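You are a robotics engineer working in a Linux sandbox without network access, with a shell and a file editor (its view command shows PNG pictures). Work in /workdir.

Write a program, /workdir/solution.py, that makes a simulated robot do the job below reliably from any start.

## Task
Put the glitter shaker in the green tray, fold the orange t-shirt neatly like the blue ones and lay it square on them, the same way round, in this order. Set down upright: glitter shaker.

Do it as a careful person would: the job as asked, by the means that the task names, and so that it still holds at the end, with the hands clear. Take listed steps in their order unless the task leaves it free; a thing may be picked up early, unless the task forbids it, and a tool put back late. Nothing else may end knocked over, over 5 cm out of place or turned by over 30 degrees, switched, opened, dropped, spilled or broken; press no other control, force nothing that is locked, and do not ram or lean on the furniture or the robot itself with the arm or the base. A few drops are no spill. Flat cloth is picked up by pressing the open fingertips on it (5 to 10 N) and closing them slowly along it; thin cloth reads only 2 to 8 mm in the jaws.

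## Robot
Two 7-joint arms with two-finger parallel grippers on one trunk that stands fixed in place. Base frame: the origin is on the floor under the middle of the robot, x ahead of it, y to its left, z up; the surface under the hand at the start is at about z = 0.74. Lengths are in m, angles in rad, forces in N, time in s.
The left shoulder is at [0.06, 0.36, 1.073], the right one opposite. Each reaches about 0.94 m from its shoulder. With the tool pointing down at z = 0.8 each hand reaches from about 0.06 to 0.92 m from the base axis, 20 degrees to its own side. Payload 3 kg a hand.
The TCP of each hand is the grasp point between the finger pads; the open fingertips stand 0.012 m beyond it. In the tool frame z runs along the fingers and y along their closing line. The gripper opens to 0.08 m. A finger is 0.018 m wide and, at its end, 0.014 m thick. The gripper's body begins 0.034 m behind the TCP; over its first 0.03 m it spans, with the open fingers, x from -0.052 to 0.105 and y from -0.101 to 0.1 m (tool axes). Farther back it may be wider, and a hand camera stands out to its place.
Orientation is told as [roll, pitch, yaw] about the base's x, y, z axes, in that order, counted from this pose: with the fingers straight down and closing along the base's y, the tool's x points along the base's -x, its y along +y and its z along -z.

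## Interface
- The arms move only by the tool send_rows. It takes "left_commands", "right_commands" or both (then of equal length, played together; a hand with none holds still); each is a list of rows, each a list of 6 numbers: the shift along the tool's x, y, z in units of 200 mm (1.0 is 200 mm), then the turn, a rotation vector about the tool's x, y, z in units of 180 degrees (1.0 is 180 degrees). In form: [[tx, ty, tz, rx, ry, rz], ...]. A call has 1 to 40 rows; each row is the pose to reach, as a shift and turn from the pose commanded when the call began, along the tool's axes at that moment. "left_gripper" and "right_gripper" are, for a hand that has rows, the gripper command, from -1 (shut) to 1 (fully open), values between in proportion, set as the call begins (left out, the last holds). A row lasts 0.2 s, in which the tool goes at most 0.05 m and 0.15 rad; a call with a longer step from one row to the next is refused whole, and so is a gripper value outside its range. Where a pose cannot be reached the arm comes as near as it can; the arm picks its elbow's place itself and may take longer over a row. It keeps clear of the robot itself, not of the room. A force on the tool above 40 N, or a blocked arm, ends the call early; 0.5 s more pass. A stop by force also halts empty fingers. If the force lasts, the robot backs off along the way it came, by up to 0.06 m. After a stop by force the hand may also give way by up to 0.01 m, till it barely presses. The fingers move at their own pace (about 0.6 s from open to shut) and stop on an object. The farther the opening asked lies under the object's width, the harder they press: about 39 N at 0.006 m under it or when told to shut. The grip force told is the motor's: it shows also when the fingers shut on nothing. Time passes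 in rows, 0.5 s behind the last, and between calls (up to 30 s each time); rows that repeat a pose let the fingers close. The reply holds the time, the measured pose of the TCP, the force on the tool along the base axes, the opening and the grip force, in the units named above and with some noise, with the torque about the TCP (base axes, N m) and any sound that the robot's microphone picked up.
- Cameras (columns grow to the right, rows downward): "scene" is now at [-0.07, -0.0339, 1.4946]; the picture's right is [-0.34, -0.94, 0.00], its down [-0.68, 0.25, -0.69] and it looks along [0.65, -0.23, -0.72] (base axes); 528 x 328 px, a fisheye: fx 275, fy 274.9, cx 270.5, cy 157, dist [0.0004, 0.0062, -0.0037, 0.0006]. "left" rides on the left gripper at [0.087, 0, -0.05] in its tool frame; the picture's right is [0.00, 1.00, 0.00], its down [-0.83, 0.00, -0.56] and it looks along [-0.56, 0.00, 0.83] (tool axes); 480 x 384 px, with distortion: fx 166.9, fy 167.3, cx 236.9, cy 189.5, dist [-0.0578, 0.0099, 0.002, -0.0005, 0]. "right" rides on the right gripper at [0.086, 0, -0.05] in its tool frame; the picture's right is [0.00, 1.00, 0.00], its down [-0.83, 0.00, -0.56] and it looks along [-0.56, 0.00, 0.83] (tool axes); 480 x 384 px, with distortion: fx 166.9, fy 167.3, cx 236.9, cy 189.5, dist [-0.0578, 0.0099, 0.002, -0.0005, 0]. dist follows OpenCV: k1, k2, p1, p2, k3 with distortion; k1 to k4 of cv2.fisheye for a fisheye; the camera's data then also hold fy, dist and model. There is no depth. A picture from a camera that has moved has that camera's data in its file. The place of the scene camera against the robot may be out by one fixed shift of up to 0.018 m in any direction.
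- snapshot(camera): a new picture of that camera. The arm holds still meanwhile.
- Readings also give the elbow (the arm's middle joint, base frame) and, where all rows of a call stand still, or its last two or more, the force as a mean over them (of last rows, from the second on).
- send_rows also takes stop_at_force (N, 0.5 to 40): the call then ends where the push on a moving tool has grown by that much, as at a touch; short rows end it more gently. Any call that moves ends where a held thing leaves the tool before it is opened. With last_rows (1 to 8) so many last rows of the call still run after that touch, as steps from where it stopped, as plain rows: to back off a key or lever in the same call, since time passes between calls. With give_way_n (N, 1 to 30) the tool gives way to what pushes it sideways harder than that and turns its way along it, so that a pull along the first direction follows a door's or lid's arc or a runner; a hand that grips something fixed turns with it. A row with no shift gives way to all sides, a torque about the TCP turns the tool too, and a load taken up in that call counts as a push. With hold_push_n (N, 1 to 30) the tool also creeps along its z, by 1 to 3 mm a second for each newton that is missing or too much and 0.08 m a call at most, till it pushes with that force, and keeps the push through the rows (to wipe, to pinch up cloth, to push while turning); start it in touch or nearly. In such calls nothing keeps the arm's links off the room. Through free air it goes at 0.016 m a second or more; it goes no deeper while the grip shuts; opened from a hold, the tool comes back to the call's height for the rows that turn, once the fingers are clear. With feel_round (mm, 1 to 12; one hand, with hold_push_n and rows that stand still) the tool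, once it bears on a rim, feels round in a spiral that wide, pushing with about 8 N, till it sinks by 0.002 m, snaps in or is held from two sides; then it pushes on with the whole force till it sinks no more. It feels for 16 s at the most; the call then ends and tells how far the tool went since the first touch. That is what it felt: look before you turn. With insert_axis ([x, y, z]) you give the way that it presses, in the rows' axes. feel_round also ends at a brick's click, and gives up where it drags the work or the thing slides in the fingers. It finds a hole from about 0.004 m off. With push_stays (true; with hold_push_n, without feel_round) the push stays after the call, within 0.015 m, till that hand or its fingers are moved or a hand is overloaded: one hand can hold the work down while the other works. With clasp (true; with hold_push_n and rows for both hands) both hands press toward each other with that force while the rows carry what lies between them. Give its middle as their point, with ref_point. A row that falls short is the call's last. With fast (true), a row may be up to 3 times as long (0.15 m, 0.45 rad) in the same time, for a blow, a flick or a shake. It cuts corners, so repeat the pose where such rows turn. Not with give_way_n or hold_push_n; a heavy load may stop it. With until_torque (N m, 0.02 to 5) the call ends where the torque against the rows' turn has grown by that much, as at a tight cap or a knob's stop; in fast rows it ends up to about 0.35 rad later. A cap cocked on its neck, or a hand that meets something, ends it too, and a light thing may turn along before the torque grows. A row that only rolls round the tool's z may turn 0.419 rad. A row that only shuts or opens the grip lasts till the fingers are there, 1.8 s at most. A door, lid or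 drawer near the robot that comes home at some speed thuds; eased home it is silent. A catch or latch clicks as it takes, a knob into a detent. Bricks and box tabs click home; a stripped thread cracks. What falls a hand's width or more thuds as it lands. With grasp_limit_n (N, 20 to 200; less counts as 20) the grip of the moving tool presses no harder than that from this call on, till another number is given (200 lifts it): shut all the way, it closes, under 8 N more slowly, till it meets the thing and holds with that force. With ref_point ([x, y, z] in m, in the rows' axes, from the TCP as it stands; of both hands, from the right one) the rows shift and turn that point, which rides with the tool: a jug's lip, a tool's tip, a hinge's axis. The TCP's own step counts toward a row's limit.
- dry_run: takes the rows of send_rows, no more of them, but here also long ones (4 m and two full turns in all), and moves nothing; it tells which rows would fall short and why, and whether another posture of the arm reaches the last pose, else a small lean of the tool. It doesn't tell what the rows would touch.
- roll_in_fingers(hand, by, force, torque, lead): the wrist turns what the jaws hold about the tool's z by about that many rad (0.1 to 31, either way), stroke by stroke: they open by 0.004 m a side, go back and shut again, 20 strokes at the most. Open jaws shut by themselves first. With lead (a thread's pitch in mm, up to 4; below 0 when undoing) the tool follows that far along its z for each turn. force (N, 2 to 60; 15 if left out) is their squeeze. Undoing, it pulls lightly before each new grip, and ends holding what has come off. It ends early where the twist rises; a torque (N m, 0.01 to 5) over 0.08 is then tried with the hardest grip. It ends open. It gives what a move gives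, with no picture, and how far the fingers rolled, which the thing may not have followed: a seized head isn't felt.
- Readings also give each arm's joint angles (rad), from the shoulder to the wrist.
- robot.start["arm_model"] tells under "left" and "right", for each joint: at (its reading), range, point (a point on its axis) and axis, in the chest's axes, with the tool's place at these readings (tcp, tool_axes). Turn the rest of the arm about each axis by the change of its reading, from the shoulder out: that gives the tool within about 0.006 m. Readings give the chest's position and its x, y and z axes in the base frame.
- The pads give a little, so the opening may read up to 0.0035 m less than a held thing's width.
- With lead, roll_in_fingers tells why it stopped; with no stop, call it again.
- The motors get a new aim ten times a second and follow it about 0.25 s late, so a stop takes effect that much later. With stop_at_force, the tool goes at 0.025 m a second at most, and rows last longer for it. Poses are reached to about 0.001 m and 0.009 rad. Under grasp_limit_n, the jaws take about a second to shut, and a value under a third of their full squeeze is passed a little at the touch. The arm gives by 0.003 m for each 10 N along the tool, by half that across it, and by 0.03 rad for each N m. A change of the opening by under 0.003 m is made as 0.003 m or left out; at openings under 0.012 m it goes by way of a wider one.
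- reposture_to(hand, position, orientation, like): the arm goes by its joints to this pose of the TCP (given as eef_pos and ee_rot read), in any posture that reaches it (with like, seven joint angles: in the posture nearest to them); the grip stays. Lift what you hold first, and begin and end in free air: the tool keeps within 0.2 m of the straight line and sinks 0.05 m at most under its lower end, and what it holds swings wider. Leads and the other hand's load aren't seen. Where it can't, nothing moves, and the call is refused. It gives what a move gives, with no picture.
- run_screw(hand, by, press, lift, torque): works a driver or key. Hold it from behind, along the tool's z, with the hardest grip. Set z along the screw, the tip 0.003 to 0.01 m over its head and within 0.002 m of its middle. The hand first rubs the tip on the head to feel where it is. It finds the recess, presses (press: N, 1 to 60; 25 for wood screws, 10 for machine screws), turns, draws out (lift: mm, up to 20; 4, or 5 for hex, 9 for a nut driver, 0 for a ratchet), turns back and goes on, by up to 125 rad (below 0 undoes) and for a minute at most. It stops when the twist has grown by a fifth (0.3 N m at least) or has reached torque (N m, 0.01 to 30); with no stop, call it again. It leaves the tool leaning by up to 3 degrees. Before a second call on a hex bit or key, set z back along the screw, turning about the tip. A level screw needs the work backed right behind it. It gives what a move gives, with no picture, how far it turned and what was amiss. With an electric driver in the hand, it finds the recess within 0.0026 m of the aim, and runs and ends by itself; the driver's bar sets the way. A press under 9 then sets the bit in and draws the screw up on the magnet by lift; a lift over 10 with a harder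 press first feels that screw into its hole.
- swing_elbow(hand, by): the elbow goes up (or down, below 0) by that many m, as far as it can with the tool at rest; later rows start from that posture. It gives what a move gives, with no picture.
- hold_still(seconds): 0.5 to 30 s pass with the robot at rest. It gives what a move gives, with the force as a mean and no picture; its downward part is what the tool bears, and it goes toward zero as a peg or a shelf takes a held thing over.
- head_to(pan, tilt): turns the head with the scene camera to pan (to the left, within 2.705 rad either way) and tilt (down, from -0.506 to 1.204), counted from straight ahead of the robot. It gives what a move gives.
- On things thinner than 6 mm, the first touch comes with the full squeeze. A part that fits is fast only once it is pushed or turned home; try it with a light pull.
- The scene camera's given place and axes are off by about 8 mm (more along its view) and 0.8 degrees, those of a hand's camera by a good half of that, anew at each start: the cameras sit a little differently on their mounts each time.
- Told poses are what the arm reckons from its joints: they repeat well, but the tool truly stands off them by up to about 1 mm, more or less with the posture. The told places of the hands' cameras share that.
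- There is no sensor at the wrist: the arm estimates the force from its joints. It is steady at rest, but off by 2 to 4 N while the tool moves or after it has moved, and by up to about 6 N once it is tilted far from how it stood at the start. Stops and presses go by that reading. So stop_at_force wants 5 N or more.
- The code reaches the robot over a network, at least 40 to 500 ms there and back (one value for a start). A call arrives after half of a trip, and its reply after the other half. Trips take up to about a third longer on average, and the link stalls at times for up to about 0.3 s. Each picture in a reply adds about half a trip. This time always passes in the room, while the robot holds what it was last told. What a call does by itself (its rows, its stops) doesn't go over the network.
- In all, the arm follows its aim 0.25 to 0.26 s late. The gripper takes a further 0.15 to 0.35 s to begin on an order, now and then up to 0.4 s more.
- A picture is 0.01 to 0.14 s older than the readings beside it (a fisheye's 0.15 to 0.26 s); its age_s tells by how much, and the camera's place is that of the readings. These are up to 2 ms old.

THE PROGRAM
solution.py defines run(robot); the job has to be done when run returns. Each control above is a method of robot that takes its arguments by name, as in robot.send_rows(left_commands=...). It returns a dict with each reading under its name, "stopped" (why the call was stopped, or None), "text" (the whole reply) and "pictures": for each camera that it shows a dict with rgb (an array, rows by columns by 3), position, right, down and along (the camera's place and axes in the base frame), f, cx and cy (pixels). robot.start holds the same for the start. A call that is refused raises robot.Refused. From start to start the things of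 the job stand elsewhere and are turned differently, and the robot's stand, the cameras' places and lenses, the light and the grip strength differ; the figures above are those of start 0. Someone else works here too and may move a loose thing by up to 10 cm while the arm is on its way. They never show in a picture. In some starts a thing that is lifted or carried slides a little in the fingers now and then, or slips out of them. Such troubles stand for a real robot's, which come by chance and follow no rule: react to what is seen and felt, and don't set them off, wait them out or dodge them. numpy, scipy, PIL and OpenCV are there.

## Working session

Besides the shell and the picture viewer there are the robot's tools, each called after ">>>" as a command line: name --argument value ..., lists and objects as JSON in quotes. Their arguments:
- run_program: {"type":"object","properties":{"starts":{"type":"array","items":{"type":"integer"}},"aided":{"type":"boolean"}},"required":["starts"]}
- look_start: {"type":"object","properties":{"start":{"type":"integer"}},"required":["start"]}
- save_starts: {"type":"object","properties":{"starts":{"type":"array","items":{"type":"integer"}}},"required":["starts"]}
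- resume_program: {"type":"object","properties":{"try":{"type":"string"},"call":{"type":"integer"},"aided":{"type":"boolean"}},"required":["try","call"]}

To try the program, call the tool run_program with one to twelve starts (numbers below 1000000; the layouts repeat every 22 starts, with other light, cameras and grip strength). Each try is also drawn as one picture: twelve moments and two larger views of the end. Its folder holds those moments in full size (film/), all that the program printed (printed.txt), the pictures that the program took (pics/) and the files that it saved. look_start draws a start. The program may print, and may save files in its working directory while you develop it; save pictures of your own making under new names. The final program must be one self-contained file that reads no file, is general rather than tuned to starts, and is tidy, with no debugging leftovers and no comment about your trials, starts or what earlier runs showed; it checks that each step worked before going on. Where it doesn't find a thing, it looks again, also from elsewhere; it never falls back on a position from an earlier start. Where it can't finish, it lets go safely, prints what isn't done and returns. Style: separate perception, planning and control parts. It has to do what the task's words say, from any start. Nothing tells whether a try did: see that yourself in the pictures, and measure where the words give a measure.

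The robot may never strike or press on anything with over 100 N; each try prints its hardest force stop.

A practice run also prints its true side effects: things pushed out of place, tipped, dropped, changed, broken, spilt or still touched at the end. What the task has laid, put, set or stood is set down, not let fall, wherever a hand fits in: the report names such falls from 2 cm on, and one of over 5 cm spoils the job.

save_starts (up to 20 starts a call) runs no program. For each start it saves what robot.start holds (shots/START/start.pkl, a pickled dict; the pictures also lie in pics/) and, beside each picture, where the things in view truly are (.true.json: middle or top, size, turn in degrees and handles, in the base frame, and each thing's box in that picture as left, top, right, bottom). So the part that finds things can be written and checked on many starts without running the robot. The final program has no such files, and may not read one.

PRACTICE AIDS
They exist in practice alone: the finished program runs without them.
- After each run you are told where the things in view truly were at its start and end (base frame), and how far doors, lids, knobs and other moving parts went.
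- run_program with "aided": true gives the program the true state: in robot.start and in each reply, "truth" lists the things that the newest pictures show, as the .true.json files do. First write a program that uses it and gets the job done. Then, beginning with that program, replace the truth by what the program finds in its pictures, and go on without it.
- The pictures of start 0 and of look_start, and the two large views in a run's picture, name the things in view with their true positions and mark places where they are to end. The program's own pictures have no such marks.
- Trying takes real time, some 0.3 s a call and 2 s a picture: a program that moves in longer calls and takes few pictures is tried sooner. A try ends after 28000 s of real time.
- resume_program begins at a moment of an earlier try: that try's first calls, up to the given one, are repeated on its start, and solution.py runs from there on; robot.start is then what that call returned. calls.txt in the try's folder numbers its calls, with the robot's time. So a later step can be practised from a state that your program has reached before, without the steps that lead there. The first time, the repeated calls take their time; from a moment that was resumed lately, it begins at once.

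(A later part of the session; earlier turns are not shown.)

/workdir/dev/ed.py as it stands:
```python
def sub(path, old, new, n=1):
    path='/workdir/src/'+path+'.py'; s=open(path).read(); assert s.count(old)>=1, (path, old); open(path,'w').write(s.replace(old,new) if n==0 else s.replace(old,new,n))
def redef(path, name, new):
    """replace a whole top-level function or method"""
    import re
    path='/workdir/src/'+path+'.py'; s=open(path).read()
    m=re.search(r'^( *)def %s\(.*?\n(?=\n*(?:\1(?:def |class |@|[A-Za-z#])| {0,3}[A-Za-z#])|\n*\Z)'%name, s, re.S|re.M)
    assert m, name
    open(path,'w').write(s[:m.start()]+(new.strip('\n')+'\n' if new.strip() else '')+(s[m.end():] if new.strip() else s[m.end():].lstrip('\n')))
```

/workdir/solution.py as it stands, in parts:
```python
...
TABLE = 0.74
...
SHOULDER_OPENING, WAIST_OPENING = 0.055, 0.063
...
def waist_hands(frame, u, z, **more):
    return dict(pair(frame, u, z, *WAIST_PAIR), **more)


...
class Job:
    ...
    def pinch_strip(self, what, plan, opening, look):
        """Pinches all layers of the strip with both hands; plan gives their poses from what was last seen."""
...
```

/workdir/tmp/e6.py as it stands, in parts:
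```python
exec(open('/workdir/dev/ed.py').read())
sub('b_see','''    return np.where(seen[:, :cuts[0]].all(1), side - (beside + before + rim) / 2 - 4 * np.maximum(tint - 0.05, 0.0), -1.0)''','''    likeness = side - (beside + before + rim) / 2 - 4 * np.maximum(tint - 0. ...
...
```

```bash
cd /workdir && cat src/c_plan.py
```

```text
# ---------------------------------------------------------------- planning

SHOULDER = {"left": np.array([0.06, 0.36, 1.073]), "right": np.array([0.06, -0.36, 1.073])}
WRIST_REACH, WRIST_BACK, WRIST_OFFSET = 0.705, 0.207, 0.088
UPRIGHT_REACH, FULL_REACH = 0.79, 0.925
OPEN = 0.08
SHAKER_GRIP = 0.026
CLEAR = TABLE + 0.13

# Places on the flat shirt: u from the hem toward the neck, v toward the side that is folded first.
SLEEVE_SPAN = 0.47
SIDE_HOLD = {"left": np.array([0.355, 0.256]), "right": np.array([0.012, 0.158])}
SIDE_YAW, HANG_YAW = {"left": 0.6, "right": QUARTER}, 1.6
STEEP_SLANT, LAY_SLANT = 0.85, 0.22
CREASE = {"left": STRIP_WIDE / 2, "right": 0.09}
NEAR_LOSS, FAR_LOSS = {"left": 0.045, "right": 0.03}, {"left": 0.045, "right": 0.04}

# Places on the strip: u from the collar toward the hem.
STRIP_HEADING, TURN_PRESS = -0.70, 0.26
SHOULDER_PINCH, WAIST_PINCH = 0.022, 0.185
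SHOULDER_PAIR, WAIST_PAIR = (0.16, 0.2), (0.095, 0.33)
SHOULDER_PITCH = 0.06
SHOULDER_OPENING, WAIST_OPENING = 0.055, 0.063

# Places on the pile: u from its middle toward its collar.
LAY_FROM, LAY_TO = 0.11, -0.094

# To bend the pile's path, the push has to act PILE_DRAG * bend off its middle; the open fingers give some of that.
PILE_DRAG, SHARPEST_BEND, FINGER_LEVER = 0.01, 6.3, 0.045


class Pose:
    """A place of the TCP with a yaw and a lean; without a lean, the least that reaches is taken."""

    def __init__(self, place, yaw, lean=None):
        self.place, self.yaw = np.array(place, float), float(yaw)
        self.lean = None if lean is None else np.array(lean, float)

    def shifted(self, level=(0.0, 0.0), up=0.0):
        return Pose(self.place + at(level, up), self.yaw, self.lean)

    def at_least(self, z):
        return self.shifted(up=max(z - self.place[2], 0.0))


def reach(hand, point):
    return length(point - SHOULDER[hand][:2])


def within_reach(hand, place):
    """The place, drawn back along x as far as the stretched arm needs."""
    _, y, z = place - SHOULDER[hand]
    return np.array([min(place[0], SHOULDER[hand][0] + np.sqrt(FULL_REACH**2 - y**2 - z**2)), *place[1:]])


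def lean_for(hand, place, toward=None, given=(0.0, 0.0)):
    """The least lean, on top of a given one and toward a bearing or else away from the shoulder, to get to a place."""
    toward = way(bearing(place - SHOULDER[hand]) if toward is None else toward)
    leans = given + np.outer(np.arange(0.0, 1.2, 0.005), toward)
    angles = np.linalg.norm(leans, axis=1)
    axes = np.c_[leans * np.sinc(angles / np.pi)[:, None], -np.cos(angles)]
    wrists = place - WRIST_BACK * axes - SHOULDER[hand]
    along = (wrists * axes).sum(1)
    stretch = np.hypot(along, np.linalg.norm(wrists - along[:, None] * axes, axis=1) - WRIST_OFFSET)
    return leans[np.argmax(stretch <= max(WRIST_REACH, stretch.min()))]


def touching(hand, point, yaw, opening, lean=None, floor=TABLE):
    """The pose in which both open fingertips press on cloth; a lean keeps them level with each other."""
    if lean is None:
        place = at(point, floor + 0.014)
        outward = yaw if np.cos(yaw - bearing(place - SHOULDER[hand])) > 0 else yaw + np.pi
        lean = lean_for(hand, place, outward)
    up = attitude(yaw, lean)[2]
    below = 0.009 * abs(up[0]) + (opening / 2 + 0.014) * abs(up[1]) - 0.012 * up[2]
    return Pose(at(point, floor + 0.001 + below), yaw, lean)


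def lean_over(point, yaw, shaker):
    """The lean that lifts the camera side of a hand on the table above the shaker, if that stands under it."""
    out, beside = Frame(point, yaw + np.pi).local(shaker)
    if not 0.0 < out < 0.14 or abs(beside) > 0.135:
        return None
    return -way(yaw) * min(np.arctan2(0.018, out - SHAKER_RADIUS), 0.45)


def look_pose(point, height, yaw=0.0, ahead=0.0):
    """The pose that has a hand's camera over a point, or short of it by ahead."""
    return Pose(at(point + (0.087 - ahead) * way(yaw), height), yaw)


def clearance(points, obstacles):
    return min([gap(point, shape) for point in points for shape in obstacles] + [1.0])


def shaker_grasp(hand, foot, obstacles, tilt):
    """The grasp from above whose open fingers keep farthest from the other things."""
    outward = bearing(at(foot, 0.0) - SHOULDER[hand])
    inward = -1.0 if hand == "left" else 1.0
    tilt = max(tilt, length(lean_for(hand, at(foot, TABLE + SHAKER_GRIP))))
    yaws = outward + np.arange(-0.5, 0.51, 0.25) if tilt else inward * np.arange(-0.5, 2.1, 0.25)

    def merit(yaw):
        fingers = [foot + side * 0.047 * way(yaw + QUARTER) for side in (-1, 1)]
        return min(clearance(fingers, obstacles), 0.03) - 0.003 * abs(yaw)

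    yaw = max(yaws, key=merit)
    return Pose(at(foot, TABLE + SHAKER_GRIP), yaw, tilt * way(yaw))


def handover_spot(edge, obstacles, start):
    """A free place on the table that both hands reach upright."""
    spots = [np.array([x, y]) for x in np.arange(edge + 0.04, 0.8, 0.01) for y in np.arange(-0.3, 0.3, 0.01)]
    spots = [spot for spot in spots if max(reach(hand, spot) for hand in HANDS) < UPRIGHT_REACH]
    return max(spots, key=lambda spot: min(clearance([spot], obstacles), spot[0] - edge, 0.07)
               - 0.02 * length(spot - start))


def sleeve_pinch(hand, outline, angle):
    """The pinch on the sleeve that ends the heap on this hand's side; angle runs from right to left."""
    if hand == "right":
        point = Frame(tip(outline, angle + np.pi, 0.008), angle).point(0.019, 0.002)
        return touching(hand, point, angle, 0.052, lean_for(hand, at(point, TABLE + 0.014), angle + np.pi))
    return touching(hand, Frame(tip(outline, angle), angle).point(-0.005, 0.005), angle - np.pi, 0.04)


def room_lacking(pinch, tray):
    """How far the heap has to be drawn away from the tray for the left hand's fingers to fit in."""
    rim = box(tray, TRAY_WIDE, TRAY_WIDE)
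    for away in np.arange(0.0, 0.08, 0.005):
        place = Frame(pinch.place, pinch.yaw).moved(away)
        if clearance([place.point(0.0, v) for v in (-0.034, 0.0, 0.034)], [rim]) > 0.018:
            break
    return away


def abreast(x, y, z, apart, **more):
    """Both hands side by side, cameras outward."""
    return dict(left=Pose([x, y + apart / 2, z], -QUARTER), right=Pose([x, y - apart / 2, z], QUARTER), **more)


def shake_out(y, edge):
    """From the heap up until the shirt hangs by its sleeves, then onto the table over its edge, hem last."""
    return [abreast(0.68, y, TABLE + 0.43, SLEEVE_SPAN),
            abreast(edge - 0.04, y, TABLE + 0.43, SLEEVE_SPAN, step=0.035, hold=2),
            abreast(edge - 0.04, y, TABLE + 0.35, SLEEVE_SPAN, step=0.03),
            abreast(edge + 0.08, y, TABLE + 0.33, SLEEVE_SPAN),
            abreast(0.86, y, TABLE + 0.15 + (edge - 0.56), SLEEVE_SPAN)]


def hem_pinch(outline):
    """The pinch on the left corner of a hem that lies toward the robot."""
    corner = tip(outline, 0.75 * np.pi)
    hem = outline[(outline[:, 1] < corner[1] - 0.03) & (outline[:, 1] > corner[1] - 0.2)
                  & (outline[:, 0] < corner[0] + 0.05)]
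    angle = -np.arctan(fit_line(hem[:, 1], hem[:, 0], 0.003)[0]) if len(hem) > 20 else 0.0
    return touching("right", Frame(corner, angle).point(0.013, -0.013), angle, 0.04)


def folding_place(edge, tray):
    """Where the flat shirt is to lie: collar toward the tray, the far sleeve within the left hand's reach."""
    neck = min(box(tray, TRAY_WIDE, TRAY_WIDE)[:, 1].min() - 0.025, 0.26)
    sleeve_y = neck - SHIRT_LONG + 0.34
    sleeve_x = SHOULDER["left"][0] + np.sqrt(0.855**2 - (SHOULDER["left"][1] - sleeve_y)**2) + 0.035
    return Frame([min(edge + 0.02 + STRIP_WIDE / 2, sleeve_x - SLEEVE_OUT), neck - SHIRT_LONG], QUARTER)


def side_hands(left, right, twist):
    """Hands on one sleeve and hem corner; a twist of the sleeve, from 0 to 1, keeps the hanging collar open."""
    yaw = SIDE_YAW["left"] + twist * (HANG_YAW - SIDE_YAW["left"])
    return dict(left=Pose(within_reach("left", left), yaw), right=Pose(within_reach("right", right), SIDE_YAW["right"]))


def side_held(shirt, slant, landed, twist, slack=0.0, **more):
    """The shirt lying flat up to a slanted line and hanging from there."""
    rise = np.array([-np.sin(slant), np.cos(slant)])
    places = []
    for held in SIDE_HOLD.values():
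        height = (held - [SHIRT_LONG / 2, landed]) @ rise
        places.append(at(shirt.world(held - rise * height), TABLE + 0.005 + height + slack))
    return dict(side_hands(*places, twist), **more)


def fold_over(shirt, held, yaws, loss):
    """Arcs that take held places of the shirt over its creases; loss is the cloth that bend and pinch use up."""
    stages = []
    for angle in (0.7, 1.3, 1.9, 2.4, 2.9):
        stage = {}
        for hand, (u, v) in held.items():
            radius = v - np.sign(v) * (CREASE[hand] + loss[hand] / 2)
            height = max(0.005 + 0.7 * abs(radius) * np.sin(angle), 0.028)
            stage[hand] = Pose(at(shirt.point(u, v - radius + radius * np.cos(angle)), TABLE + height), yaws[hand])
        stages.append(stage)
    return stages


def side_hang(y, slant, z, **more):
    """The shirt hanging by one sleeve and hem corner, with its hem end raised by slant."""
    span = SIDE_HOLD["left"] - SIDE_HOLD["right"]
    apart, lower = length(span) * way(bearing(span) - slant)
    return dict(side_hands([0.72, y, TABLE + z], [0.72, y - apart, TABLE + z - lower], 1.0), **more)


def lay_sideways(shirt):
    """Up into a hang that lets the collar fall open, then down across the table and over a crease."""
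    y = shirt.point(SIDE_HOLD["left"][0] + 0.04)[1]
    rise = [dict(left=Pose([0.82, y, TABLE + 0.24], -1.3), right=Pose([0.57, y - 0.17, TABLE + 0.21], 0.5)),
            dict(left=Pose([0.76, y, TABLE + 0.41], -0.6), right=Pose([0.62, y - 0.29, TABLE + 0.38], 1.1)),
            side_hang(y, STEEP_SLANT, 0.50, hold=4),
            side_hang(y, (STEEP_SLANT + LAY_SLANT) / 2, 0.53, step=0.012), side_hang(y, LAY_SLANT, 0.545, step=0.012)]
    flat = {hand: Pose(at(shirt.world(held), TABLE + 0.03), SIDE_YAW[hand]) for hand, held in SIDE_HOLD.items()}
    lay = [side_held(shirt, LAY_SLANT, -0.27, 1.0, 0.03, step=0.02, hold=2),
           side_held(shirt, LAY_SLANT, -0.23, 1.0, 0.015), side_held(shirt, LAY_SLANT, -0.07, 1.0),
           side_held(shirt, 0.13, 0.03, 0.5), side_held(shirt, 0.0, 0.105, 0.0), dict(flat, step=0.03)]
    taut = dict(SIDE_HOLD, left=SIDE_HOLD["left"] + [0.012, 0.0])
    return rise, lay, fold_over(shirt, taut, SIDE_YAW, NEAR_LOSS)


def far_side_holds(shirt, outline):
    """Where the far sleeve and the far side by the hem are pinched, on the shirt and as poses."""
    points = shirt.local(outline)
    sleeve = tip(points, -QUARTER) + [-0.012, 0.035]
    while reach("left", shirt.world(sleeve)) > 0.845 and sleeve[1] < -0.18:
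        sleeve += [0.001, 0.003]
    corner = tip(points[points[:, 0] < 0.15], -QUARTER - 0.5)
    held = {"left": sleeve, "right": corner + [0.025, 0.012]}
    yaws = {"left": bearing(at(shirt.world(held["left"]), 0.0) - SHOULDER["left"]), "right": shirt.angle}
    return held, {hand: touching(hand, shirt.world(held[hand]), yaws[hand], 0.036) for hand in HANDS}


def pair(frame, u, z, apart, splay, pitch=0.0):
    """Both hands side by side across a frame, cameras outward and wrists apart; a pitch lowers the rear fingertips."""
    poses = {}
    for hand, side in zip(HANDS, (1, -1)):
        place = at(frame.point(u, side * apart / 2), z)
        lean = lean_for(hand, place, given=[pitch, -side * splay] @ frame.axes)
        poses[hand] = Pose(place, frame.angle - side * QUARTER, lean)
    return poses


def turning_presses(strip, shaker):
    """Fingertips on the collar end and on the middle of the strip, to slide it round."""
    neck = strip.point(0.045)
    return {"left": touching("left", neck, strip.angle, 0.05, lean_over(neck, strip.angle, shaker)),
            "right": touching("right", strip.point(TURN_PRESS), strip.angle + QUARTER, 0.06)}


def strip_stop(strip, edge, shaker):
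    """Where the strip is slid to: hem away from the pile, and room for both hands at its shoulders."""
    stop = Frame([edge + 0.078, strip.origin[1]], STRIP_HEADING)
    for _ in range(40):
        along, out = stop.local(shaker)
        if reach("right", stop.point(TURN_PRESS)) < 0.845 and (along < -0.108 or out > 0.21):
            break
        stop = Frame(stop.origin - [0.0, 0.005], stop.angle)
    return stop


def between(start, goal, share):
    return Frame(start.origin + share * (goal.origin - start.origin), start.angle + share * (goal.angle - start.angle))


def turning_place(tray, shaker):
    """Where the strip is laid face up, hem over the table's edge: the frame of the hands as they let go."""
    y = min(0.09, box(tray, TRAY_WIDE, TRAY_WIDE)[:, 1].min() - STRIP_WIDE / 2 - 0.025)
    if shaker[0] < 0.72:
        y = min(y, shaker[1] - 0.22)
    across = y - SHOULDER_PAIR[0] / 2 - SHOULDER["right"][1]
    return Frame([SHOULDER["right"][0] + np.sqrt(0.855**2 - across**2), y], 0.0)


def shoulder_pinch(strip):
    """One fingertip on the folded layers and one, lower, on the table, so that no layer slips under it."""
    return pair(strip, SHOULDER_PINCH, TABLE + 0.016, *SHOULDER_PAIR, SHOULDER_PITCH)


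def turn_over(strip, place, edge):
    """From the shoulder pinch up into a hang, down before the table's edge, and out along the table."""
    def hands(frame, u, z, **more):
        return dict(pair(frame, u, TABLE + z, *SHOULDER_PAIR), **more)

    on_table = place.origin[0] - edge
    rise = [hands(strip, SHOULDER_PINCH + u, z) for u, z in ((0.0, 0.08), (0.06, 0.24), (0.13, 0.40))]
    rise += [hands(Frame(strip.point(0.10), strip.angle / 2), 0.0, 0.49),
             hands(place, -on_table - 0.04, 0.49, step=0.03, hold=3)]
    way_out = ((-on_table - 0.04, on_table + 0.01), (0.03 - on_table, on_table - 0.015), (-0.03, 0.055), (0.0, 0.04))
    return rise, [hands(place, u, z) for u, z in way_out]


def pushed(pile, travel, turn):
    """Where the pile gets to when it is pushed sideways along an arc, to its left if travel is above zero."""
    chord = Frame(pile.origin, pile.angle + turn / 2)
    return Frame(chord.point(0.0, travel * np.sinc(turn / (2 * np.pi))), pile.angle + turn)


def pushing_point(pile, travel, offset, off=0.0):
    return pile.point(offset, -np.sign(travel) * (PILE_WIDE / 2 + 0.012 + off))


def push_offset(pile, travel, turn):
    """Where along its side the pile is pushed, and by how much the fingers then lack the lever for the turn.

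    The place is kept near enough for both fingertips to stay low.
    """
    wanted = PILE_DRAG * turn / travel
    stations = [pushed(pile, share * travel, share * turn) for share in (0.0, 0.33, 0.67, 1.0)]
    farthest = np.max([reach("right", pushing_point(station, travel, 0.0)) for station in stations], 0)
    room = UPRIGHT_REACH + np.where(travel > 0, 0.02, -0.015) - farthest
    offset = np.clip(np.minimum(wanted, room), -0.05, 0.035)
    return offset, np.maximum(abs(wanted - offset) - FINGER_LEVER, 0.0) + np.maximum(offset - room, 0.0)


def push_choices(pile, travels, bends):
    """Travels and turns of a fan of pushes, with the effort of each."""
    travel, bend = (grid.ravel() for grid in np.meshgrid(travels, np.linspace(-SHARPEST_BEND, SHARPEST_BEND, bends)))
    turn = travel * bend
    return travel, turn, 0.03 + 0.05 * abs(travel) + 0.02 * abs(turn) + 3 * push_offset(pile, travel, turn)[1]


def best_push(pile, side, cost):
    """The travel and turn with which the cheapest plan begins, of those of one or two pushes toward one side."""
    def finish(start, spacing, bends):
        travel, turn, effort = push_choices(start, side * np.arange(0.015, 0.42, spacing), bends)
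        return travel, turn, effort + cost(pushed(start, travel, turn))

    travel, turn, effort = push_choices(pile, side * np.arange(0.03, 0.3, 0.03), 13)
    halfway = pushed(pile, travel[:, None], turn[:, None])
    plans = np.c_[finish(pile, 0.005, 85), (travel, turn, effort + finish(halfway, 0.012, 25)[2].min(1))]
    return plans[:2, np.argmin(plans[2])]


def laying_reach(pile):
    return reach("left", pile.point(LAY_FROM, WAIST_PAIR[0] / 2))


def fetching_push(pile, waist, edge):
    """The push that brings the pile under both hands: on the table, clear of the strip and of the hand there."""
    camera = waist.point(0.0, -WAIST_PAIR[0] / 2 - 0.105)

    def cost(stop):
        corners = np.array([stop.point(u, v) for u, v in CORNERS * [PILE_LONG, PILE_WIDE]])
        along, across = abs(((camera - stop.origin) * stop.axes).sum(-1))
        faults = [laying_reach(stop) - 0.84,
                  2 * (corners[..., 1].max(0) - waist.origin[1] + STRIP_WIDE / 2 + 0.03),
                  2 * (0.03 - np.maximum(along - PILE_LONG / 2, across - PILE_WIDE / 2)),
                  edge - 0.045 - corners[..., 0].min(0),
                  (stop.angle - 0.65) / 4]
        return np.maximum(faults, 0.0).sum(0)
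    return best_push(pile, 1, cost)


def returning_push(pile, home):
    return best_push(pile, -1, lambda stop: 2 * length(stop.origin - home.origin) + 0.12 * abs(stop.angle - home.angle))


def push_path(pile, travel, turn):
    """Poses of the open right hand at the pile's side: above, down beside it, along the push, and off again.

    On the way back the hand leans away from the pile, to stay clear of the shirt on top.
    The fingertips keep just off the table, where they do not ride up the rounded side.
    """
    offset = push_offset(pile, travel, turn)[0]
    tilt, low = (0.0, 0.002) if travel > 0 else (0.37, 0.0028)

    def hand(share, off=0.0, up=0.0):
        now = pushed(pile, share * travel, share * turn)
        point = pushing_point(now, travel, offset, off)
        lean = lean_for("right", at(point, TABLE + 0.02), given=-tilt * now.axes[1])
        return {"right": touching("right", point, now.angle + QUARTER, OPEN, lean, TABLE + low + up)}
    return ([hand(0.0, 0.03, 0.12), hand(0.0, 0.03, 0.06)], hand(0.0, 0.03),
            [hand(share) for share in np.linspace(0, 1, 9)])


def waist_hands(frame, u, z, **more):
    return dict(pair(frame, u, z, *WAIST_PAIR), **more)


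def hang_folded(waist, pile):
    """From the pinch at the waist up until both halves hang, and over the pile's collar end."""
    return [waist_hands(waist, 0.0, TABLE + 0.10), waist_hands(waist, 0.04, TABLE + 0.24),
            waist_hands(waist, 0.04, PILE_TOP + 0.27, hold=2), waist_hands(pile, LAY_FROM, PILE_TOP + 0.27, hold=3)]


def lay_folded(pile, aside):
    """Onto the pile, far end first and fold last; turned about the fold against a collar that hangs aside."""
    turn = -0.4 * np.clip(aside, -0.018, 0.018) / (LAY_FROM - LAY_TO)
    frame = pile.moved(LAY_TO, 0.0, turn).moved(-LAY_TO)
    way_in = ((LAY_FROM, 0.231), (0.08, 0.206), (0.0, 0.126), (-0.066, 0.05), (LAY_TO, 0.023))
    return [waist_hands(frame, u, PILE_TOP + z) for u, z in way_in]


def smoothing_pats(pile):
    """Fingertips down on the fold, where it was pinched and at its corners, and up again."""
    return [dict(pair(pile, u, PILE_TOP + z, apart, WAIST_PAIR[1]), step=step)
            for u, apart in ((-0.078, 0.1), (-0.085, 0.16))
            for z, step in ((0.06, 0.03), (0.035, 0.02), (0.021, 0.007), (0.021, 0.007), (0.06, 0.02))]


def lay_anywhere(held, edge):
    """For hands that hold cloth and cannot go on: over the middle of the table, and down."""
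    places = np.array([pose.place for pose in held.values()])
    lowest = places[:, 2].min()
    if lowest < PILE_TOP + 0.07:
        return [held]
    level = [edge + 0.17, 0.0] - places[:, :2].mean(0)
    return [{hand: Pose(pose.place + at(level, up), pose.yaw) for hand, pose in held.items()}
            for up in (0.0, PILE_TOP + 0.05 - lowest)]
```

```bash
cd /workdir && cat src/d_ctrl.py src/f_run.py; cat dev/final.sh
```

```text
# ---------------------------------------------------------------- control

class Arms:
    """Moves the hands through poses, and keeps the pose last commanded and the last readings."""

    def __init__(self, robot):
        self.robot = robot
        self.reading = robot.start
        self.pose, self.shut = {}, dict.fromkeys(HANDS, False)
        for hand in HANDS:
            self.adopt(hand)

    def adopt(self, hand):
        axes = tool_axes(self.reading, hand)
        fingers = axes[:, 2]
        lean = way(bearing(fingers)) * np.arctan2(length(fingers[:2]), -fingers[2])
        level = Rotation.from_rotvec([-lean[1], lean[0], 0.0]).as_matrix() @ axes
        usual = -1.2 if hand == "left" else 1.2
        self.pose[hand] = Pose(self.reading[hand + "_eef_pos"], usual + wrap(bearing(-level[:, 0]) - usual), lean)

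    def width(self, hand):
        return self.reading[hand + "_grip_width"]

    def rows(self, hand, path):
        start = self.pose[hand]
        back = attitude(start.yaw, start.lean).T
        return [np.r_[back @ (pose.place - start.place) / 0.2,
                      Rotation.from_matrix(back @ attitude(pose.yaw, pose.lean)).as_rotvec() / np.pi].tolist()
                for pose in path]

    def play(self, paths, grip=None, **options):
        """Sends the paths; returns why they ended early, or None."""
        while next(iter(paths.values())):
            call = {hand + "_commands": self.rows(hand, path[:40]) for hand, path in paths.items()}
            for hand, opening in (grip or {}).items():
                call[hand + "_gripper"] = float(np.clip(2 * opening / OPEN - 1, -1, 1))
                self.shut[hand] = opening == 0.0
            self.reading = self.robot.send_rows(**call, **options)
            if self.reading["stopped"] or "approached as far" in self.reading["text"]:
                for hand in paths:
                    self.adopt(hand)
                return str(self.reading["stopped"] or "") or self.go_on(paths, **options)
            self.pose.update({hand: path[:40][-1] for hand, path in paths.items()})
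            paths = {hand: path[40:] for hand, path in paths.items()}
        return None

    def go_on(self, paths, **options):
        """Plays the rest of paths of which a row fell short, unless that was by much."""
        off = np.max([[length(pose.place - self.pose[hand].place) for pose in path] for hand, path in paths.items()], 0)
        nearest = int(np.argmin(off[:40]))
        if off[nearest] > 0.025:
            return "out of reach"
        rest = [dict(zip(paths, poses)) for poses in zip(*paths.values())][nearest + 2:]
        return self.attempt(*rest, **options) if rest else None

    def trace(self, stages, step, hands):
        now = {hand: self.pose[hand] for hand in HANDS if hand in hands or any(hand in stage for stage in stages)}
        paths = {hand: [] for hand in now}
        for stage in stages:
            goal = {hand: stage.get(hand, now[hand]) for hand in now}
            goal = {hand: Pose(g.place, g.yaw, lean_for(hand, g.place) if g.lean is None else g.lean)
                    for hand, g in goal.items()}
            count = max(max(length(goal[hand].place - a.place) / stage.get("step", step),
                            np.hypot(goal[hand].yaw - a.yaw, length(goal[hand].lean - a.lean)) / 0.135)
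                        for hand, a in now.items())
            for hand, a in now.items():
                b = goal[hand]
                for s in np.linspace(0, 1, int(count) + 2)[1:]:
                    paths[hand].append(Pose(a.place + s * (b.place - a.place), a.yaw + s * (b.yaw - a.yaw),
                                            a.lean + s * (b.lean - a.lean)))
                paths[hand] += [b] * stage.get("hold", 0)
            now = goal
        return paths

    def attempt(self, *stages, step=0.047, grip=None, **options):
        return self.play(self.trace(stages, step, grip or {}), grip, **options)

    def move(self, *stages, **options):
        ended = self.attempt(*stages, **options)
        if ended:
            raise Trouble("a move ended early: " + ended)

    def grip(self, openings, **options):
        return self.play({hand: [self.pose[hand]] for hand in openings}, openings, **options)

    def raised(self, by, hands=HANDS, level=(0.0, 0.0)):
        return {hand: self.pose[hand].shifted(level, by) for hand in hands}

    def press(self, poses):
        """Sets fingertips on cloth, and trims their height till the arm gives as it does under some 7 N."""
        self.move({hand: pose.shifted(up=0.012) for hand, pose in poses.items()}, dict(poses, step=0.006), step=0.035)
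        for _ in range(3):
            give = {hand: self.reading[hand + "_eef_pos"][2] - self.pose[hand].place[2] for hand in poses}
            trim = {hand: self.pose[hand].shifted(up=np.clip(by - 0.0022, -0.002, 0.004))
                    for hand, by in give.items() if abs(by - 0.0022) > 0.0009}
            if not trim:
                break
            self.move(trim)

    def holds_cloth(self, hand):
        return 0.0014 < self.width(hand) < 0.02

    def pinch(self, poses):
        """Pinches up cloth under the open fingers; returns the hands that got none."""
        self.press(poses)
        self.grip({hand: 0.0 for hand in poses})
        self.attempt(self.raised(0.015, poses), step=0.01)
        return [hand for hand in poses if not self.holds_cloth(hand)]

    def carry(self, *stages, step=0.04):
        """Moves cloth that is held in both hands."""
        self.move(*stages, step=step)
        if not all(self.holds_cloth(hand) for hand in HANDS):
            raise Trouble("the shirt slipped out of the fingers")

    def let_go(self, hands, level=(0.0, 0.0)):
        self.grip({hand: 0.03 for hand in hands})
        self.move(self.raised(0.01, hands, level), self.raised(0.09, hands, level), step=0.035)


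class Eyes:
    """Takes pictures with the hand cameras, each corrected for how it sits on its mount."""

    def __init__(self, robot, arms):
        self.robot, self.arms = robot, arms
        self.shifts = {hand: [] for hand in HANDS}
        for hand in HANDS:
            self.calibrate(hand, robot.start["pictures"].get(hand))

    def calibrate(self, hand, picture):
        if picture and self.arms.width(hand) > OPEN - 0.001 and len(self.shifts[hand]) < 5:
            shift = camera_shift(picture)
            if shift is not None:
                self.shifts[hand].append(shift)

    def view(self, hand):
        picture = self.robot.snapshot(camera=hand)["pictures"][hand]
        self.calibrate(hand, picture)
        return View(picture, np.median(self.shifts[hand] or [np.zeros(3)], axis=0))

    def search(self, what, find, places):
        """Looks from one pose after the other till find has an answer."""
        for hand, pose in places:
            if pose is not None:
                self.arms.move({hand: pose})
            with suppress(Trouble):
                found = find(self.view(hand))
                if found is not None:
                    return found
        raise Trouble("cannot make out " + what)



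def run(robot):
    def do(task, *steps):
        try:
            for step in steps:
                step()
        except (Trouble, robot.Refused) as trouble:
            print(f"Not done: {task} ({trouble}).")
            return False
        return True

    job = Job(robot)
    tasks = [("put the shaker in the tray", job.survey, job.place_shaker),
             ("fold the shirt's sides in", job.spread_shirt, job.fold_near_side, job.fold_far_side),
             ("fold the shirt in half and lay it on the pile",
              job.turn_strip, job.turn_face_up, job.fetch_pile, job.lay_on_pile)]
    while tasks and do(*tasks[0]):
        del tasks[0]
    if tasks:
        for task, *_ in tasks[1:]:
            print(f"Not done: {task}.")
        do("let go of what the hands hold", job.put_down)
    pile_back = do("slide the pile back to its place", job.return_pile)
    if not tasks and do("leave the shaker in the tray", job.last_look) and pile_back:
        print("The job is done.")
cd /workdir; cat src/a_geom.py src/b_see.py src/c_plan.py src/d_ctrl.py src/e_job.py src/f_run.py > solution.py; python3 -m pyflakes solution.py 2>/dev/null | head; python3 -c "exec(open('solution.py').read())"; wc -l solution.py; date
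```

```bash
cd /workdir && cat src/e_job.py
```

```text
# ---------------------------------------------------------------- the job

PARKED = {"left": Pose([0.58, 0.40, 1.02], 0.0), "right": Pose([0.62, -0.44, 1.02], 0.0)}


def posts(hand, *places, z=1.03):
    return [(hand, Pose([x, y, z], 0.0)) for x, y in places]


class Job:
    """The steps of the job, with what has been seen of the things so far."""

    def __init__(self, robot):
        self.arms = Arms(robot)
        self.eyes = Eyes(robot, self.arms)
        self.edge = self.tray = self.shaker = self.shirt = self.strip = self.waist = self.pile = self.pile_home = None
        self.obstacles, self.laden = [], False

    def survey(self):
        """Finds the table's edge, the tray and the cloth that the fingers have to keep off."""
        self.arms.move(PARKED, grip=dict.fromkeys(HANDS, OPEN))
        views = [self.eyes.view(hand) for hand in HANDS]
        line = table_edge(views)
        if line is None:
            line = self.eyes.search("the table's edge", lambda view: table_edge([view]),
                                    posts("left", (0.52, 0.3), (0.45, 0.2)))
        self.edge = line[1]
        self.tray = find_tray(views[0]) or self.see_tray()
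        self.obstacles = [outline for view in views for name in ("orange", "blue")
                          for outline, _ in view.shapes(name, TABLE + 0.012, 0.004)]

    def see_tray(self):
        return self.eyes.search("the tray", find_tray,
                                [("left", None)] + posts("left", (0.66, 0.35), (0.74, 0.45), (0.6, 0.15)))

    def see_shaker(self):
        places = [("right", None)] + posts("right", (0.55, -0.3), (0.7, -0.1), (0.72, -0.5), (0.55, -0.1))
        places += [("right", PARKED["right"])] + posts("left", (0.55, 0.1), (0.7, 0.3), (0.55, 0.4))
        return self.eyes.search("the shaker", lambda view: find_shaker(view, self.edge), places)

    def take_shaker(self, hand, foot, tilt):
        """Grasps the shaker; returns None, or where it stands if it was not there or not caught."""
        arms = self.arms
        grasp = shaker_grasp(hand, foot, self.obstacles, tilt)
        arms.move({hand: grasp.shifted(up=0.13)}, {hand: grasp.shifted(up=0.083)}, grip={hand: OPEN})
        seen = find_shaker(self.eyes.view(hand), self.edge)
        if seen is not None and length(seen - foot) > 0.008:
            return seen
        if seen is not None:
            arms.move({hand: grasp.shifted(seen - foot, 0.045)}, step=0.02)
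            if not arms.attempt({hand: grasp.shifted(seen - foot)}, step=0.005, stop_at_force=10):
                arms.grip({hand: 0.0}, grasp_limit_n=25)
                if self.holds_shaker(hand):
                    return None
            arms.grip({hand: OPEN}, grasp_limit_n=200)
        arms.move(arms.raised(0.12, [hand]), PARKED)
        return self.see_shaker()

    def holds_shaker(self, hand):
        return abs(self.arms.width(hand) - 2 * SHAKER_RADIUS) < 0.007

    def lower_shaker(self, hand, spot, floor):
        """Carries the shaker over a spot and lowers it till it touches; returns how far above the floor that was."""
        arms = self.arms
        held = arms.pose[hand]
        tilt = length(held.lean)
        yaw = bearing(at(spot, 0.0) - SHOULDER[hand]) if tilt else 0.0
        down = Pose(at(spot, floor + SHAKER_GRIP), yaw, tilt * way(yaw))
        lifted = held.at_least(TABLE + SHAKER_GRIP + 0.065)
        arms.attempt({hand: lifted}, {hand: down.shifted(up=0.065)}, {hand: down.shifted(up=0.035)})
        if not self.holds_shaker(hand):
            return 0.0
        arms.attempt({hand: down.shifted(up=-0.006)}, step=0.004, stop_at_force=5)
        return arms.pose[hand].place[2] - down.place[2]

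    def release_shaker(self, hand):
        self.arms.grip({hand: 0.058}, grasp_limit_n=200)
        self.arms.move(self.arms.raised(0.03, [hand]), self.arms.raised(0.11, [hand]), step=0.03)

    def stand_in_tray(self):
        """Stands the held shaker in the tray; an early touch means that it slid in the fingers or met a moved tray."""
        if self.lower_shaker("left", self.tray.origin, TRAY_FLOOR) > 0.005:
            self.arms.move(self.arms.raised(0.15, ["left"]))
            self.tray = find_tray(self.eyes.view("left")) or self.tray
            self.lower_shaker("left", self.tray.origin, TRAY_FLOOR)
        self.release_shaker("left")

    def shaker_in_tray(self):
        self.arms.move({"left": look_pose(self.tray.origin, 0.97, ahead=0.15)}, grip={"left": OPEN})
        self.tray = self.see_tray()
        foot = find_shaker(self.eyes.view("left"), self.edge, TRAY_FLOOR)
        self.shaker = self.see_shaker() if foot is None else foot
        return np.abs(self.tray.local(self.shaker)).max() < 0.04

    def place_shaker(self):
        """Moves the shaker, by way of a spot that both hands reach if the left one cannot take it where it stands."""
        foot = self.see_shaker()
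        for _ in range(12):
            hand = "left" if reach("left", foot) < UPRIGHT_REACH + 0.005 else "right"
            self.arms.move({other: PARKED[other] for other in HANDS if other != hand})
            tilt = length(lean_for(hand, at(self.tray.origin, CLEAR))) if hand == "left" else 0.0
            elsewhere = self.take_shaker(hand, foot, tilt)
            if elsewhere is not None:
                foot = elsewhere
            elif hand == "right":
                foot = handover_spot(self.edge, self.obstacles, foot)
                self.lower_shaker(hand, foot, TABLE)
                self.release_shaker(hand)
            else:
                self.stand_in_tray()
                if self.shaker_in_tray():
                    return
                foot = self.shaker
        raise Trouble("the shaker is not in the tray")

    def see_shirt(self, hand, places, z=TABLE + 0.006):
        def whole_shirt(view):
            outline, whole = find_shirt(view, z)
            return outline if whole else None
        return self.eyes.search("the whole shirt", whole_shirt, posts(hand, *places, z=1.05))

    def take_sleeve(self, hand, pose, angle):
        """Looks at a sleeve from close by and pinches it."""
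        height, opening = (0.017, 0.04) if hand == "left" else (0.008, 0.052)
        for _ in range(5):
            places = [(hand, look_pose(pose.place[:2], z, pose.yaw)) for z in (0.91, 1.03)]
            outline = self.eyes.search("a sleeve", lambda view: find_shirt(view, TABLE + height)[0], places)
            expected, pose = pose, sleeve_pinch(hand, outline, angle)
            if length(pose.place - expected.place) > 0.03:
                continue
            if hand == "left":
                lacking = room_lacking(pose, self.tray)
                if lacking:
                    self.arms.move(self.arms.raised(0.0, ["right"], -(lacking + 0.015) * way(angle)), step=0.02)
                    continue
                pose = touching(hand, pose.place, pose.yaw, opening, lean_over(pose.place[:2], pose.yaw, self.shaker))
            self.arms.move({hand: pose.shifted(up=0.08)}, grip={hand: opening})
            if not self.arms.pinch({hand: pose}):
                return
            self.arms.let_go([hand])
        raise Trouble("cannot get hold of the sleeves")

    def take_sleeves(self):
        heap = self.see_shirt("left", [(0.64, 0.08), (0.7, 0.0), (0.56, 0.1), (0.7, 0.2)], TABLE + 0.012)
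        angle = main_axis(heap, QUARTER) - 0.05
        poses = {hand: sleeve_pinch(hand, heap, angle) for hand in HANDS}
        self.arms.move({hand: look_pose(pose.place[:2], 0.91, pose.yaw) for hand, pose in poses.items()})
        for hand in ("right", "left"):
            self.take_sleeve(hand, poses[hand], angle)

    def take_hem(self, y):
        places = posts("right", (self.edge + 0.07, y + 0.09), (self.edge + 0.12, y + 0.03), z=0.93)
        for _ in range(3):
            pose = hem_pinch(self.eyes.search("the hem", lambda view: find_shirt(view, TABLE + 0.003)[0], places))
            self.arms.move({"right": pose.shifted(up=0.05)}, grip={"right": 0.04})
            if not self.arms.pinch({"right": pose}):
                return
            self.arms.let_go(["right"])
        raise Trouble("cannot get hold of the hem")

    def spread_shirt(self):
        """Shakes the shirt out by its sleeves, and ends holding it by one sleeve and the hem corner below that."""
        arms = self.arms
        self.take_sleeves()
        self.shirt = folding_place(self.edge, self.tray)
        y = self.shirt.point(SHIRT_LONG - 0.25)[1]
        arms.carry(arms.raised(0.08), *shake_out(y, self.edge))
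        arms.carry({"right": Pose([0.86, y - 0.21, PILE_TOP + 0.02], QUARTER)})
        arms.let_go(["right"])
        self.take_hem(y)

    def fold_near_side(self):
        """Lays the shirt face down across the table and folds the held side in."""
        rise, lay, fold = lay_sideways(self.shirt)
        self.arms.carry(*rise, step=0.045)
        self.arms.carry(*lay[:1])
        self.arms.carry(*lay[1:])
        self.arms.carry(*fold, step=0.03)
        self.arms.let_go(HANDS)

    def see_half_folded(self):
        y = self.shirt.point(SHIRT_LONG / 2)[1]
        self.arms.move({"right": Pose([0.66, y - 0.35, 0.95], QUARTER / 2)})
        outline = self.see_shirt("left", [(0.67, y), (0.62, y + 0.05), (0.72, y)])
        planned, self.shirt = self.shirt, fit_half_folded(outline, self.shirt)
        if length(self.shirt.point(SHIRT_LONG) - planned.point(SHIRT_LONG)) > 0.045:
            raise Trouble("the collar does not lie flat")
        return outline

    def fold_far_side(self):
        arms = self.arms
        for _ in range(3):
            outline = self.see_half_folded()
            held, poses = far_side_holds(self.shirt, outline)
            arms.move({"left": poses["left"].shifted(up=0.12)}, {hand: poses[hand].shifted(up=0.06) for hand in HANDS},
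                      grip=dict.fromkeys(HANDS, 0.036))
            if not arms.pinch(poses):
                yaws = {hand: poses[hand].yaw for hand in HANDS}
                arms.carry(*fold_over(self.shirt, held, yaws, FAR_LOSS), step=0.03)
                arms.let_go(HANDS)
                self.strip = self.shirt.moved(SHIRT_LONG, 0.0, -np.pi)
                return self.see_strip()
            arms.let_go(HANDS)
        raise Trouble("cannot get hold of the far side")

    def see_folded_sides(self, fit, frame, x, y):
        """Looks at the strip from over a place, and fits its frame; it has to be about as wide as the pile."""
        def find(view):
            outline = find_shirt(view, TABLE + 0.009)[0]
            if outline is None:
                return None
            found, wide = fit(outline, frame)
            return found if abs(wide - STRIP_WIDE) < 0.055 else None
        return self.eyes.search("a shirt with both sides folded in", find,
                                posts("left", (x, y), (x - 0.05, y + 0.05), (x + 0.05, y), z=1.04))

    def see_strip(self):
        x, y = self.strip.point(0.15)
        self.arms.move({"right": Pose([0.64, y - 0.45, 0.97], QUARTER / 2)})
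        self.strip = self.see_folded_sides(fit_strip, self.strip, x, y)

    def see_waist(self):
        x, y = self.waist.origin
        self.arms.move({"right": Pose([0.66, y - 0.36, 1.0], QUARTER / 2)})
        self.waist = self.see_folded_sides(fit_waist, self.waist, x + 0.06, y)

    def turn_strip(self):
        """Slides the strip round under pressed fingertips, till both hands can take its shoulders."""
        arms = self.arms
        stop = strip_stop(self.strip, self.edge, self.shaker)
        for _ in range(2):
            path = [turning_presses(between(self.strip, stop, share), self.shaker) for share in np.linspace(0, 1, 11)]
            arms.move({"left": path[0]["left"].shifted(up=0.12)},
                      {hand: path[0][hand].shifted(up=0.06) for hand in HANDS}, grip={"left": 0.05, "right": 0.06})
            arms.press(path[0])
            trim = {hand: arms.pose[hand].place[2] - path[0][hand].place[2] for hand in HANDS}
            arms.move(*[{hand: poses[hand].shifted(up=trim[hand]) for hand in HANDS} for poses in path[1:]], step=0.03)
            arms.move(arms.raised(0.08))
            self.strip = stop
            self.see_strip()
            if length(self.strip.origin - stop.origin) < 0.04 and abs(self.strip.angle - stop.angle) < 0.25:
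                return
        raise Trouble("the shirt does not slide round")

    def pinch_strip(self, what, plan, opening, look):
        """Pinches all layers of the strip with both hands; plan gives their poses from what was last seen."""
        for _ in range(3):
            poses = plan()
            self.arms.move({"left": poses["left"].shifted(up=0.13)},
                           {hand: poses[hand].shifted(up=0.09) for hand in HANDS}, grip=dict.fromkeys(HANDS, opening))
            if not self.arms.pinch(poses):
                return
            self.arms.let_go(HANDS)
            look()
        raise Trouble("cannot get hold of " + what)

    def turn_face_up(self):
        """Hangs the strip from its shoulders and lays it out the other way up, collar away from the robot."""
        self.pinch_strip("the shoulders", lambda: shoulder_pinch(self.strip), SHOULDER_OPENING, self.see_strip)
        place = turning_place(self.tray, self.shaker)
        rise, lay = turn_over(self.strip, place, self.edge)
        self.arms.carry(*rise)
        self.arms.carry(*lay, step=0.03)
        self.arms.let_go(HANDS, (0.01, 0.0))
        self.waist = place.moved(-WAIST_PINCH)
        self.see_waist()

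    def see_over_pile(self, what, find, near):
        x, y = near
        return self.eyes.search(what, find, posts("right", (x - 0.05, y), (x - 0.14, y + 0.08), (x, y - 0.08)))

    def see_pile(self):
        """Finds the pile again, by the folded shirt once that covers it."""
        if self.laden:
            self.pile = square_up(self.see_bundle(), self.pile.angle)[0]
        else:
            self.pile = self.see_over_pile("the pile", lambda view: find_pile(view, self.pile.angle), self.pile.origin)

    def see_bundle(self):
        return self.see_over_pile("the folded shirt", find_bundle, self.pile.origin)

    def push_pile(self, travel, turn):
        """Slides the pile along an arc with the side of the open fingers, and looks where it got to.

        With the shirt on top it goes in one brisk stroke, since cloth creeps on a pile that is nudged along.
        """
        arms = self.arms
        above, beside, along = push_path(self.pile, travel, turn)
        arms.move(*above, grip={"right": OPEN})
        if not arms.attempt(beside, step=0.01, stop_at_force=8):
            pace = dict(step=0.026) if self.laden else dict(step=0.015, stop_at_force=18)
            if not arms.attempt(*along, **pace):
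                self.pile = pushed(self.pile, travel, turn)
        back = -np.sign(travel) * 0.025 * self.pile.axes[1]
        arms.move(arms.raised(0.003, ["right"], back), arms.raised(0.12, ["right"], back))
        self.see_pile()

    def fetch_pile(self):
        self.arms.move({"left": PARKED["left"]})
        self.pile = self.pile_home = self.see_over_pile("the pile", find_pile, PARKED["right"].place[:2] + [0.11, 0.0])
        for _ in range(4):
            self.push_pile(*fetching_push(self.pile, self.waist, self.edge))
            if laying_reach(self.pile) < FULL_REACH - 0.035:
                return
        if laying_reach(self.pile) > FULL_REACH - 0.015:
            raise Trouble("cannot bring the pile within reach")

    def see_hang(self):
        """How far to the left of the hands the collar hangs."""
        hands = self.pile.moved(LAY_FROM)
        sides = [hanging_side(self.eyes.view(hand), hands, side, PILE_TOP + 0.09) for hand, side in zip(HANDS, (1, -1))]
        return np.nan_to_num(np.mean(sides))

    def lay_on_pile(self):
        """Lifts the strip at its waist, so that it hangs folded in half, and lays it on the pile."""
        arms = self.arms
        self.pinch_strip("the waist", lambda: waist_hands(self.waist, 0.0, TABLE + 0.015), WAIST_OPENING, self.see_waist)
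        arms.carry(*hang_folded(self.waist, self.pile))
        arms.carry(*lay_folded(self.pile, self.see_hang()), step=0.025)
        self.laden = True
        arms.let_go(HANDS, -0.015 * self.pile.axes[0])
        arms.move(*smoothing_pats(self.pile), grip=dict.fromkeys(HANDS, 0.012))
        arms.move(arms.raised(0.08), {"left": PARKED["left"]}, grip=dict.fromkeys(HANDS, OPEN))
        off = misfit(self.see_bundle(), self.pile)
        if off > NEAT:
            raise Trouble(f"an edge of the folded shirt lies {100 * off:.1f} cm off that of the pile")

    def pile_is_home(self):
        return self.pile is None or (length(self.pile.origin - self.pile_home.origin) < 0.03
                                     and abs(self.pile.angle - self.pile_home.angle) < 0.35)

    def return_pile(self):
        for _ in range(4):
            if not self.pile_is_home():
                self.arms.move({"left": PARKED["left"]})
                self.push_pile(*returning_push(self.pile, self.pile_home))
        if not self.pile_is_home():
            raise Trouble("it does not slide there")

    def last_look(self):
        if not self.shaker_in_tray():
            raise Trouble("it no longer stands there")
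        self.arms.move(PARKED)

    def put_down(self):
        """Sets down whatever the hands hold, on the table before the robot, and lifts them clear."""
        arms = self.arms
        for hand in HANDS:
            if arms.shut[hand] and self.holds_shaker(hand):
                self.lower_shaker(hand, handover_spot(self.edge, self.obstacles, arms.pose[hand].place[:2]), TABLE)
                self.release_shaker(hand)
        holding = {hand: arms.pose[hand] for hand in HANDS if arms.shut[hand] and arms.holds_cloth(hand)}
        if holding:
            arms.attempt(*lay_anywhere(holding, self.edge), stop_at_force=15)
        arms.grip(dict.fromkeys(HANDS, 0.05), grasp_limit_n=200)
        arms.attempt({hand: pose.at_least(CLEAR + 0.08) for hand, pose in arms.pose.items()})
```

```bash
cd /workdir && python3 - <<'E'
exec(open('/workdir/dev/ed.py').read())
sub('e_job','''        self.pinch_strip("the waist", lambda: waist_hands(self.waist, 0.0, TABLE + 0.015), WAIST_OPENING, self.see_waist)
''','''        self.pinch_strip("the waist", lambda: waist_pinch(self.waist), WAIST_OPENING, self.see_waist)
''')
sub('c_plan','''def hang_folded(waist, pile):''','''def waist_pinch(waist):
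    return waist_hands(waist, 0.0, TABLE + 0.015)


def hang_folded(waist, pile):''')
E
bash dev/final.sh; awk 'length>120' solution.py; grep -n "print" solution.py; rm -rf src_089; cp -r src src_089; cp solution.py tmp/final_089.py; sed -n '/def last_look/,$p' solution.py | head -30
```

```text
1352 solution.py
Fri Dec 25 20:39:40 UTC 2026
1335:            print(f"Not done: {task} ({trouble}).")
1348:            print(f"Not done: {task}.")
1352:        print("The job is done.")
    def last_look(self):
        if not self.shaker_in_tray():
            raise Trouble("it no longer stands there")
        self.arms.move(PARKED)

    def put_down(self):
        """Sets down whatever the hands hold, on the table before the robot, and lifts them clear."""
        arms = self.arms
        for hand in HANDS:
            if arms.shut[hand] and self.holds_shaker(hand):
                self.lower_shaker(hand, handover_spot(self.edge, self.obstacles, arms.pose[hand].place[:2]), TABLE)
                self.release_shaker(hand)
        holding = {hand: arms.pose[hand] for hand in HANDS if arms.shut[hand] and arms.holds_cloth(hand)}
        if holding:
            arms.attempt(*lay_anywhere(holding, self.edge), stop_at_force=15)
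        arms.grip(dict.fromkeys(HANDS, 0.05), grasp_limit_n=200)
        arms.attempt({hand: pose.at_least(CLEAR + 0.08) for hand, pose in arms.pose.items()})


def run(robot):
    def do(task, *steps):
        try:
            for step in steps:
                step()
        except (Trouble, robot.Refused) as trouble:
            print(f"Not done: {task} ({trouble}).")
            return False
        return True

    job = Job(robot)
```

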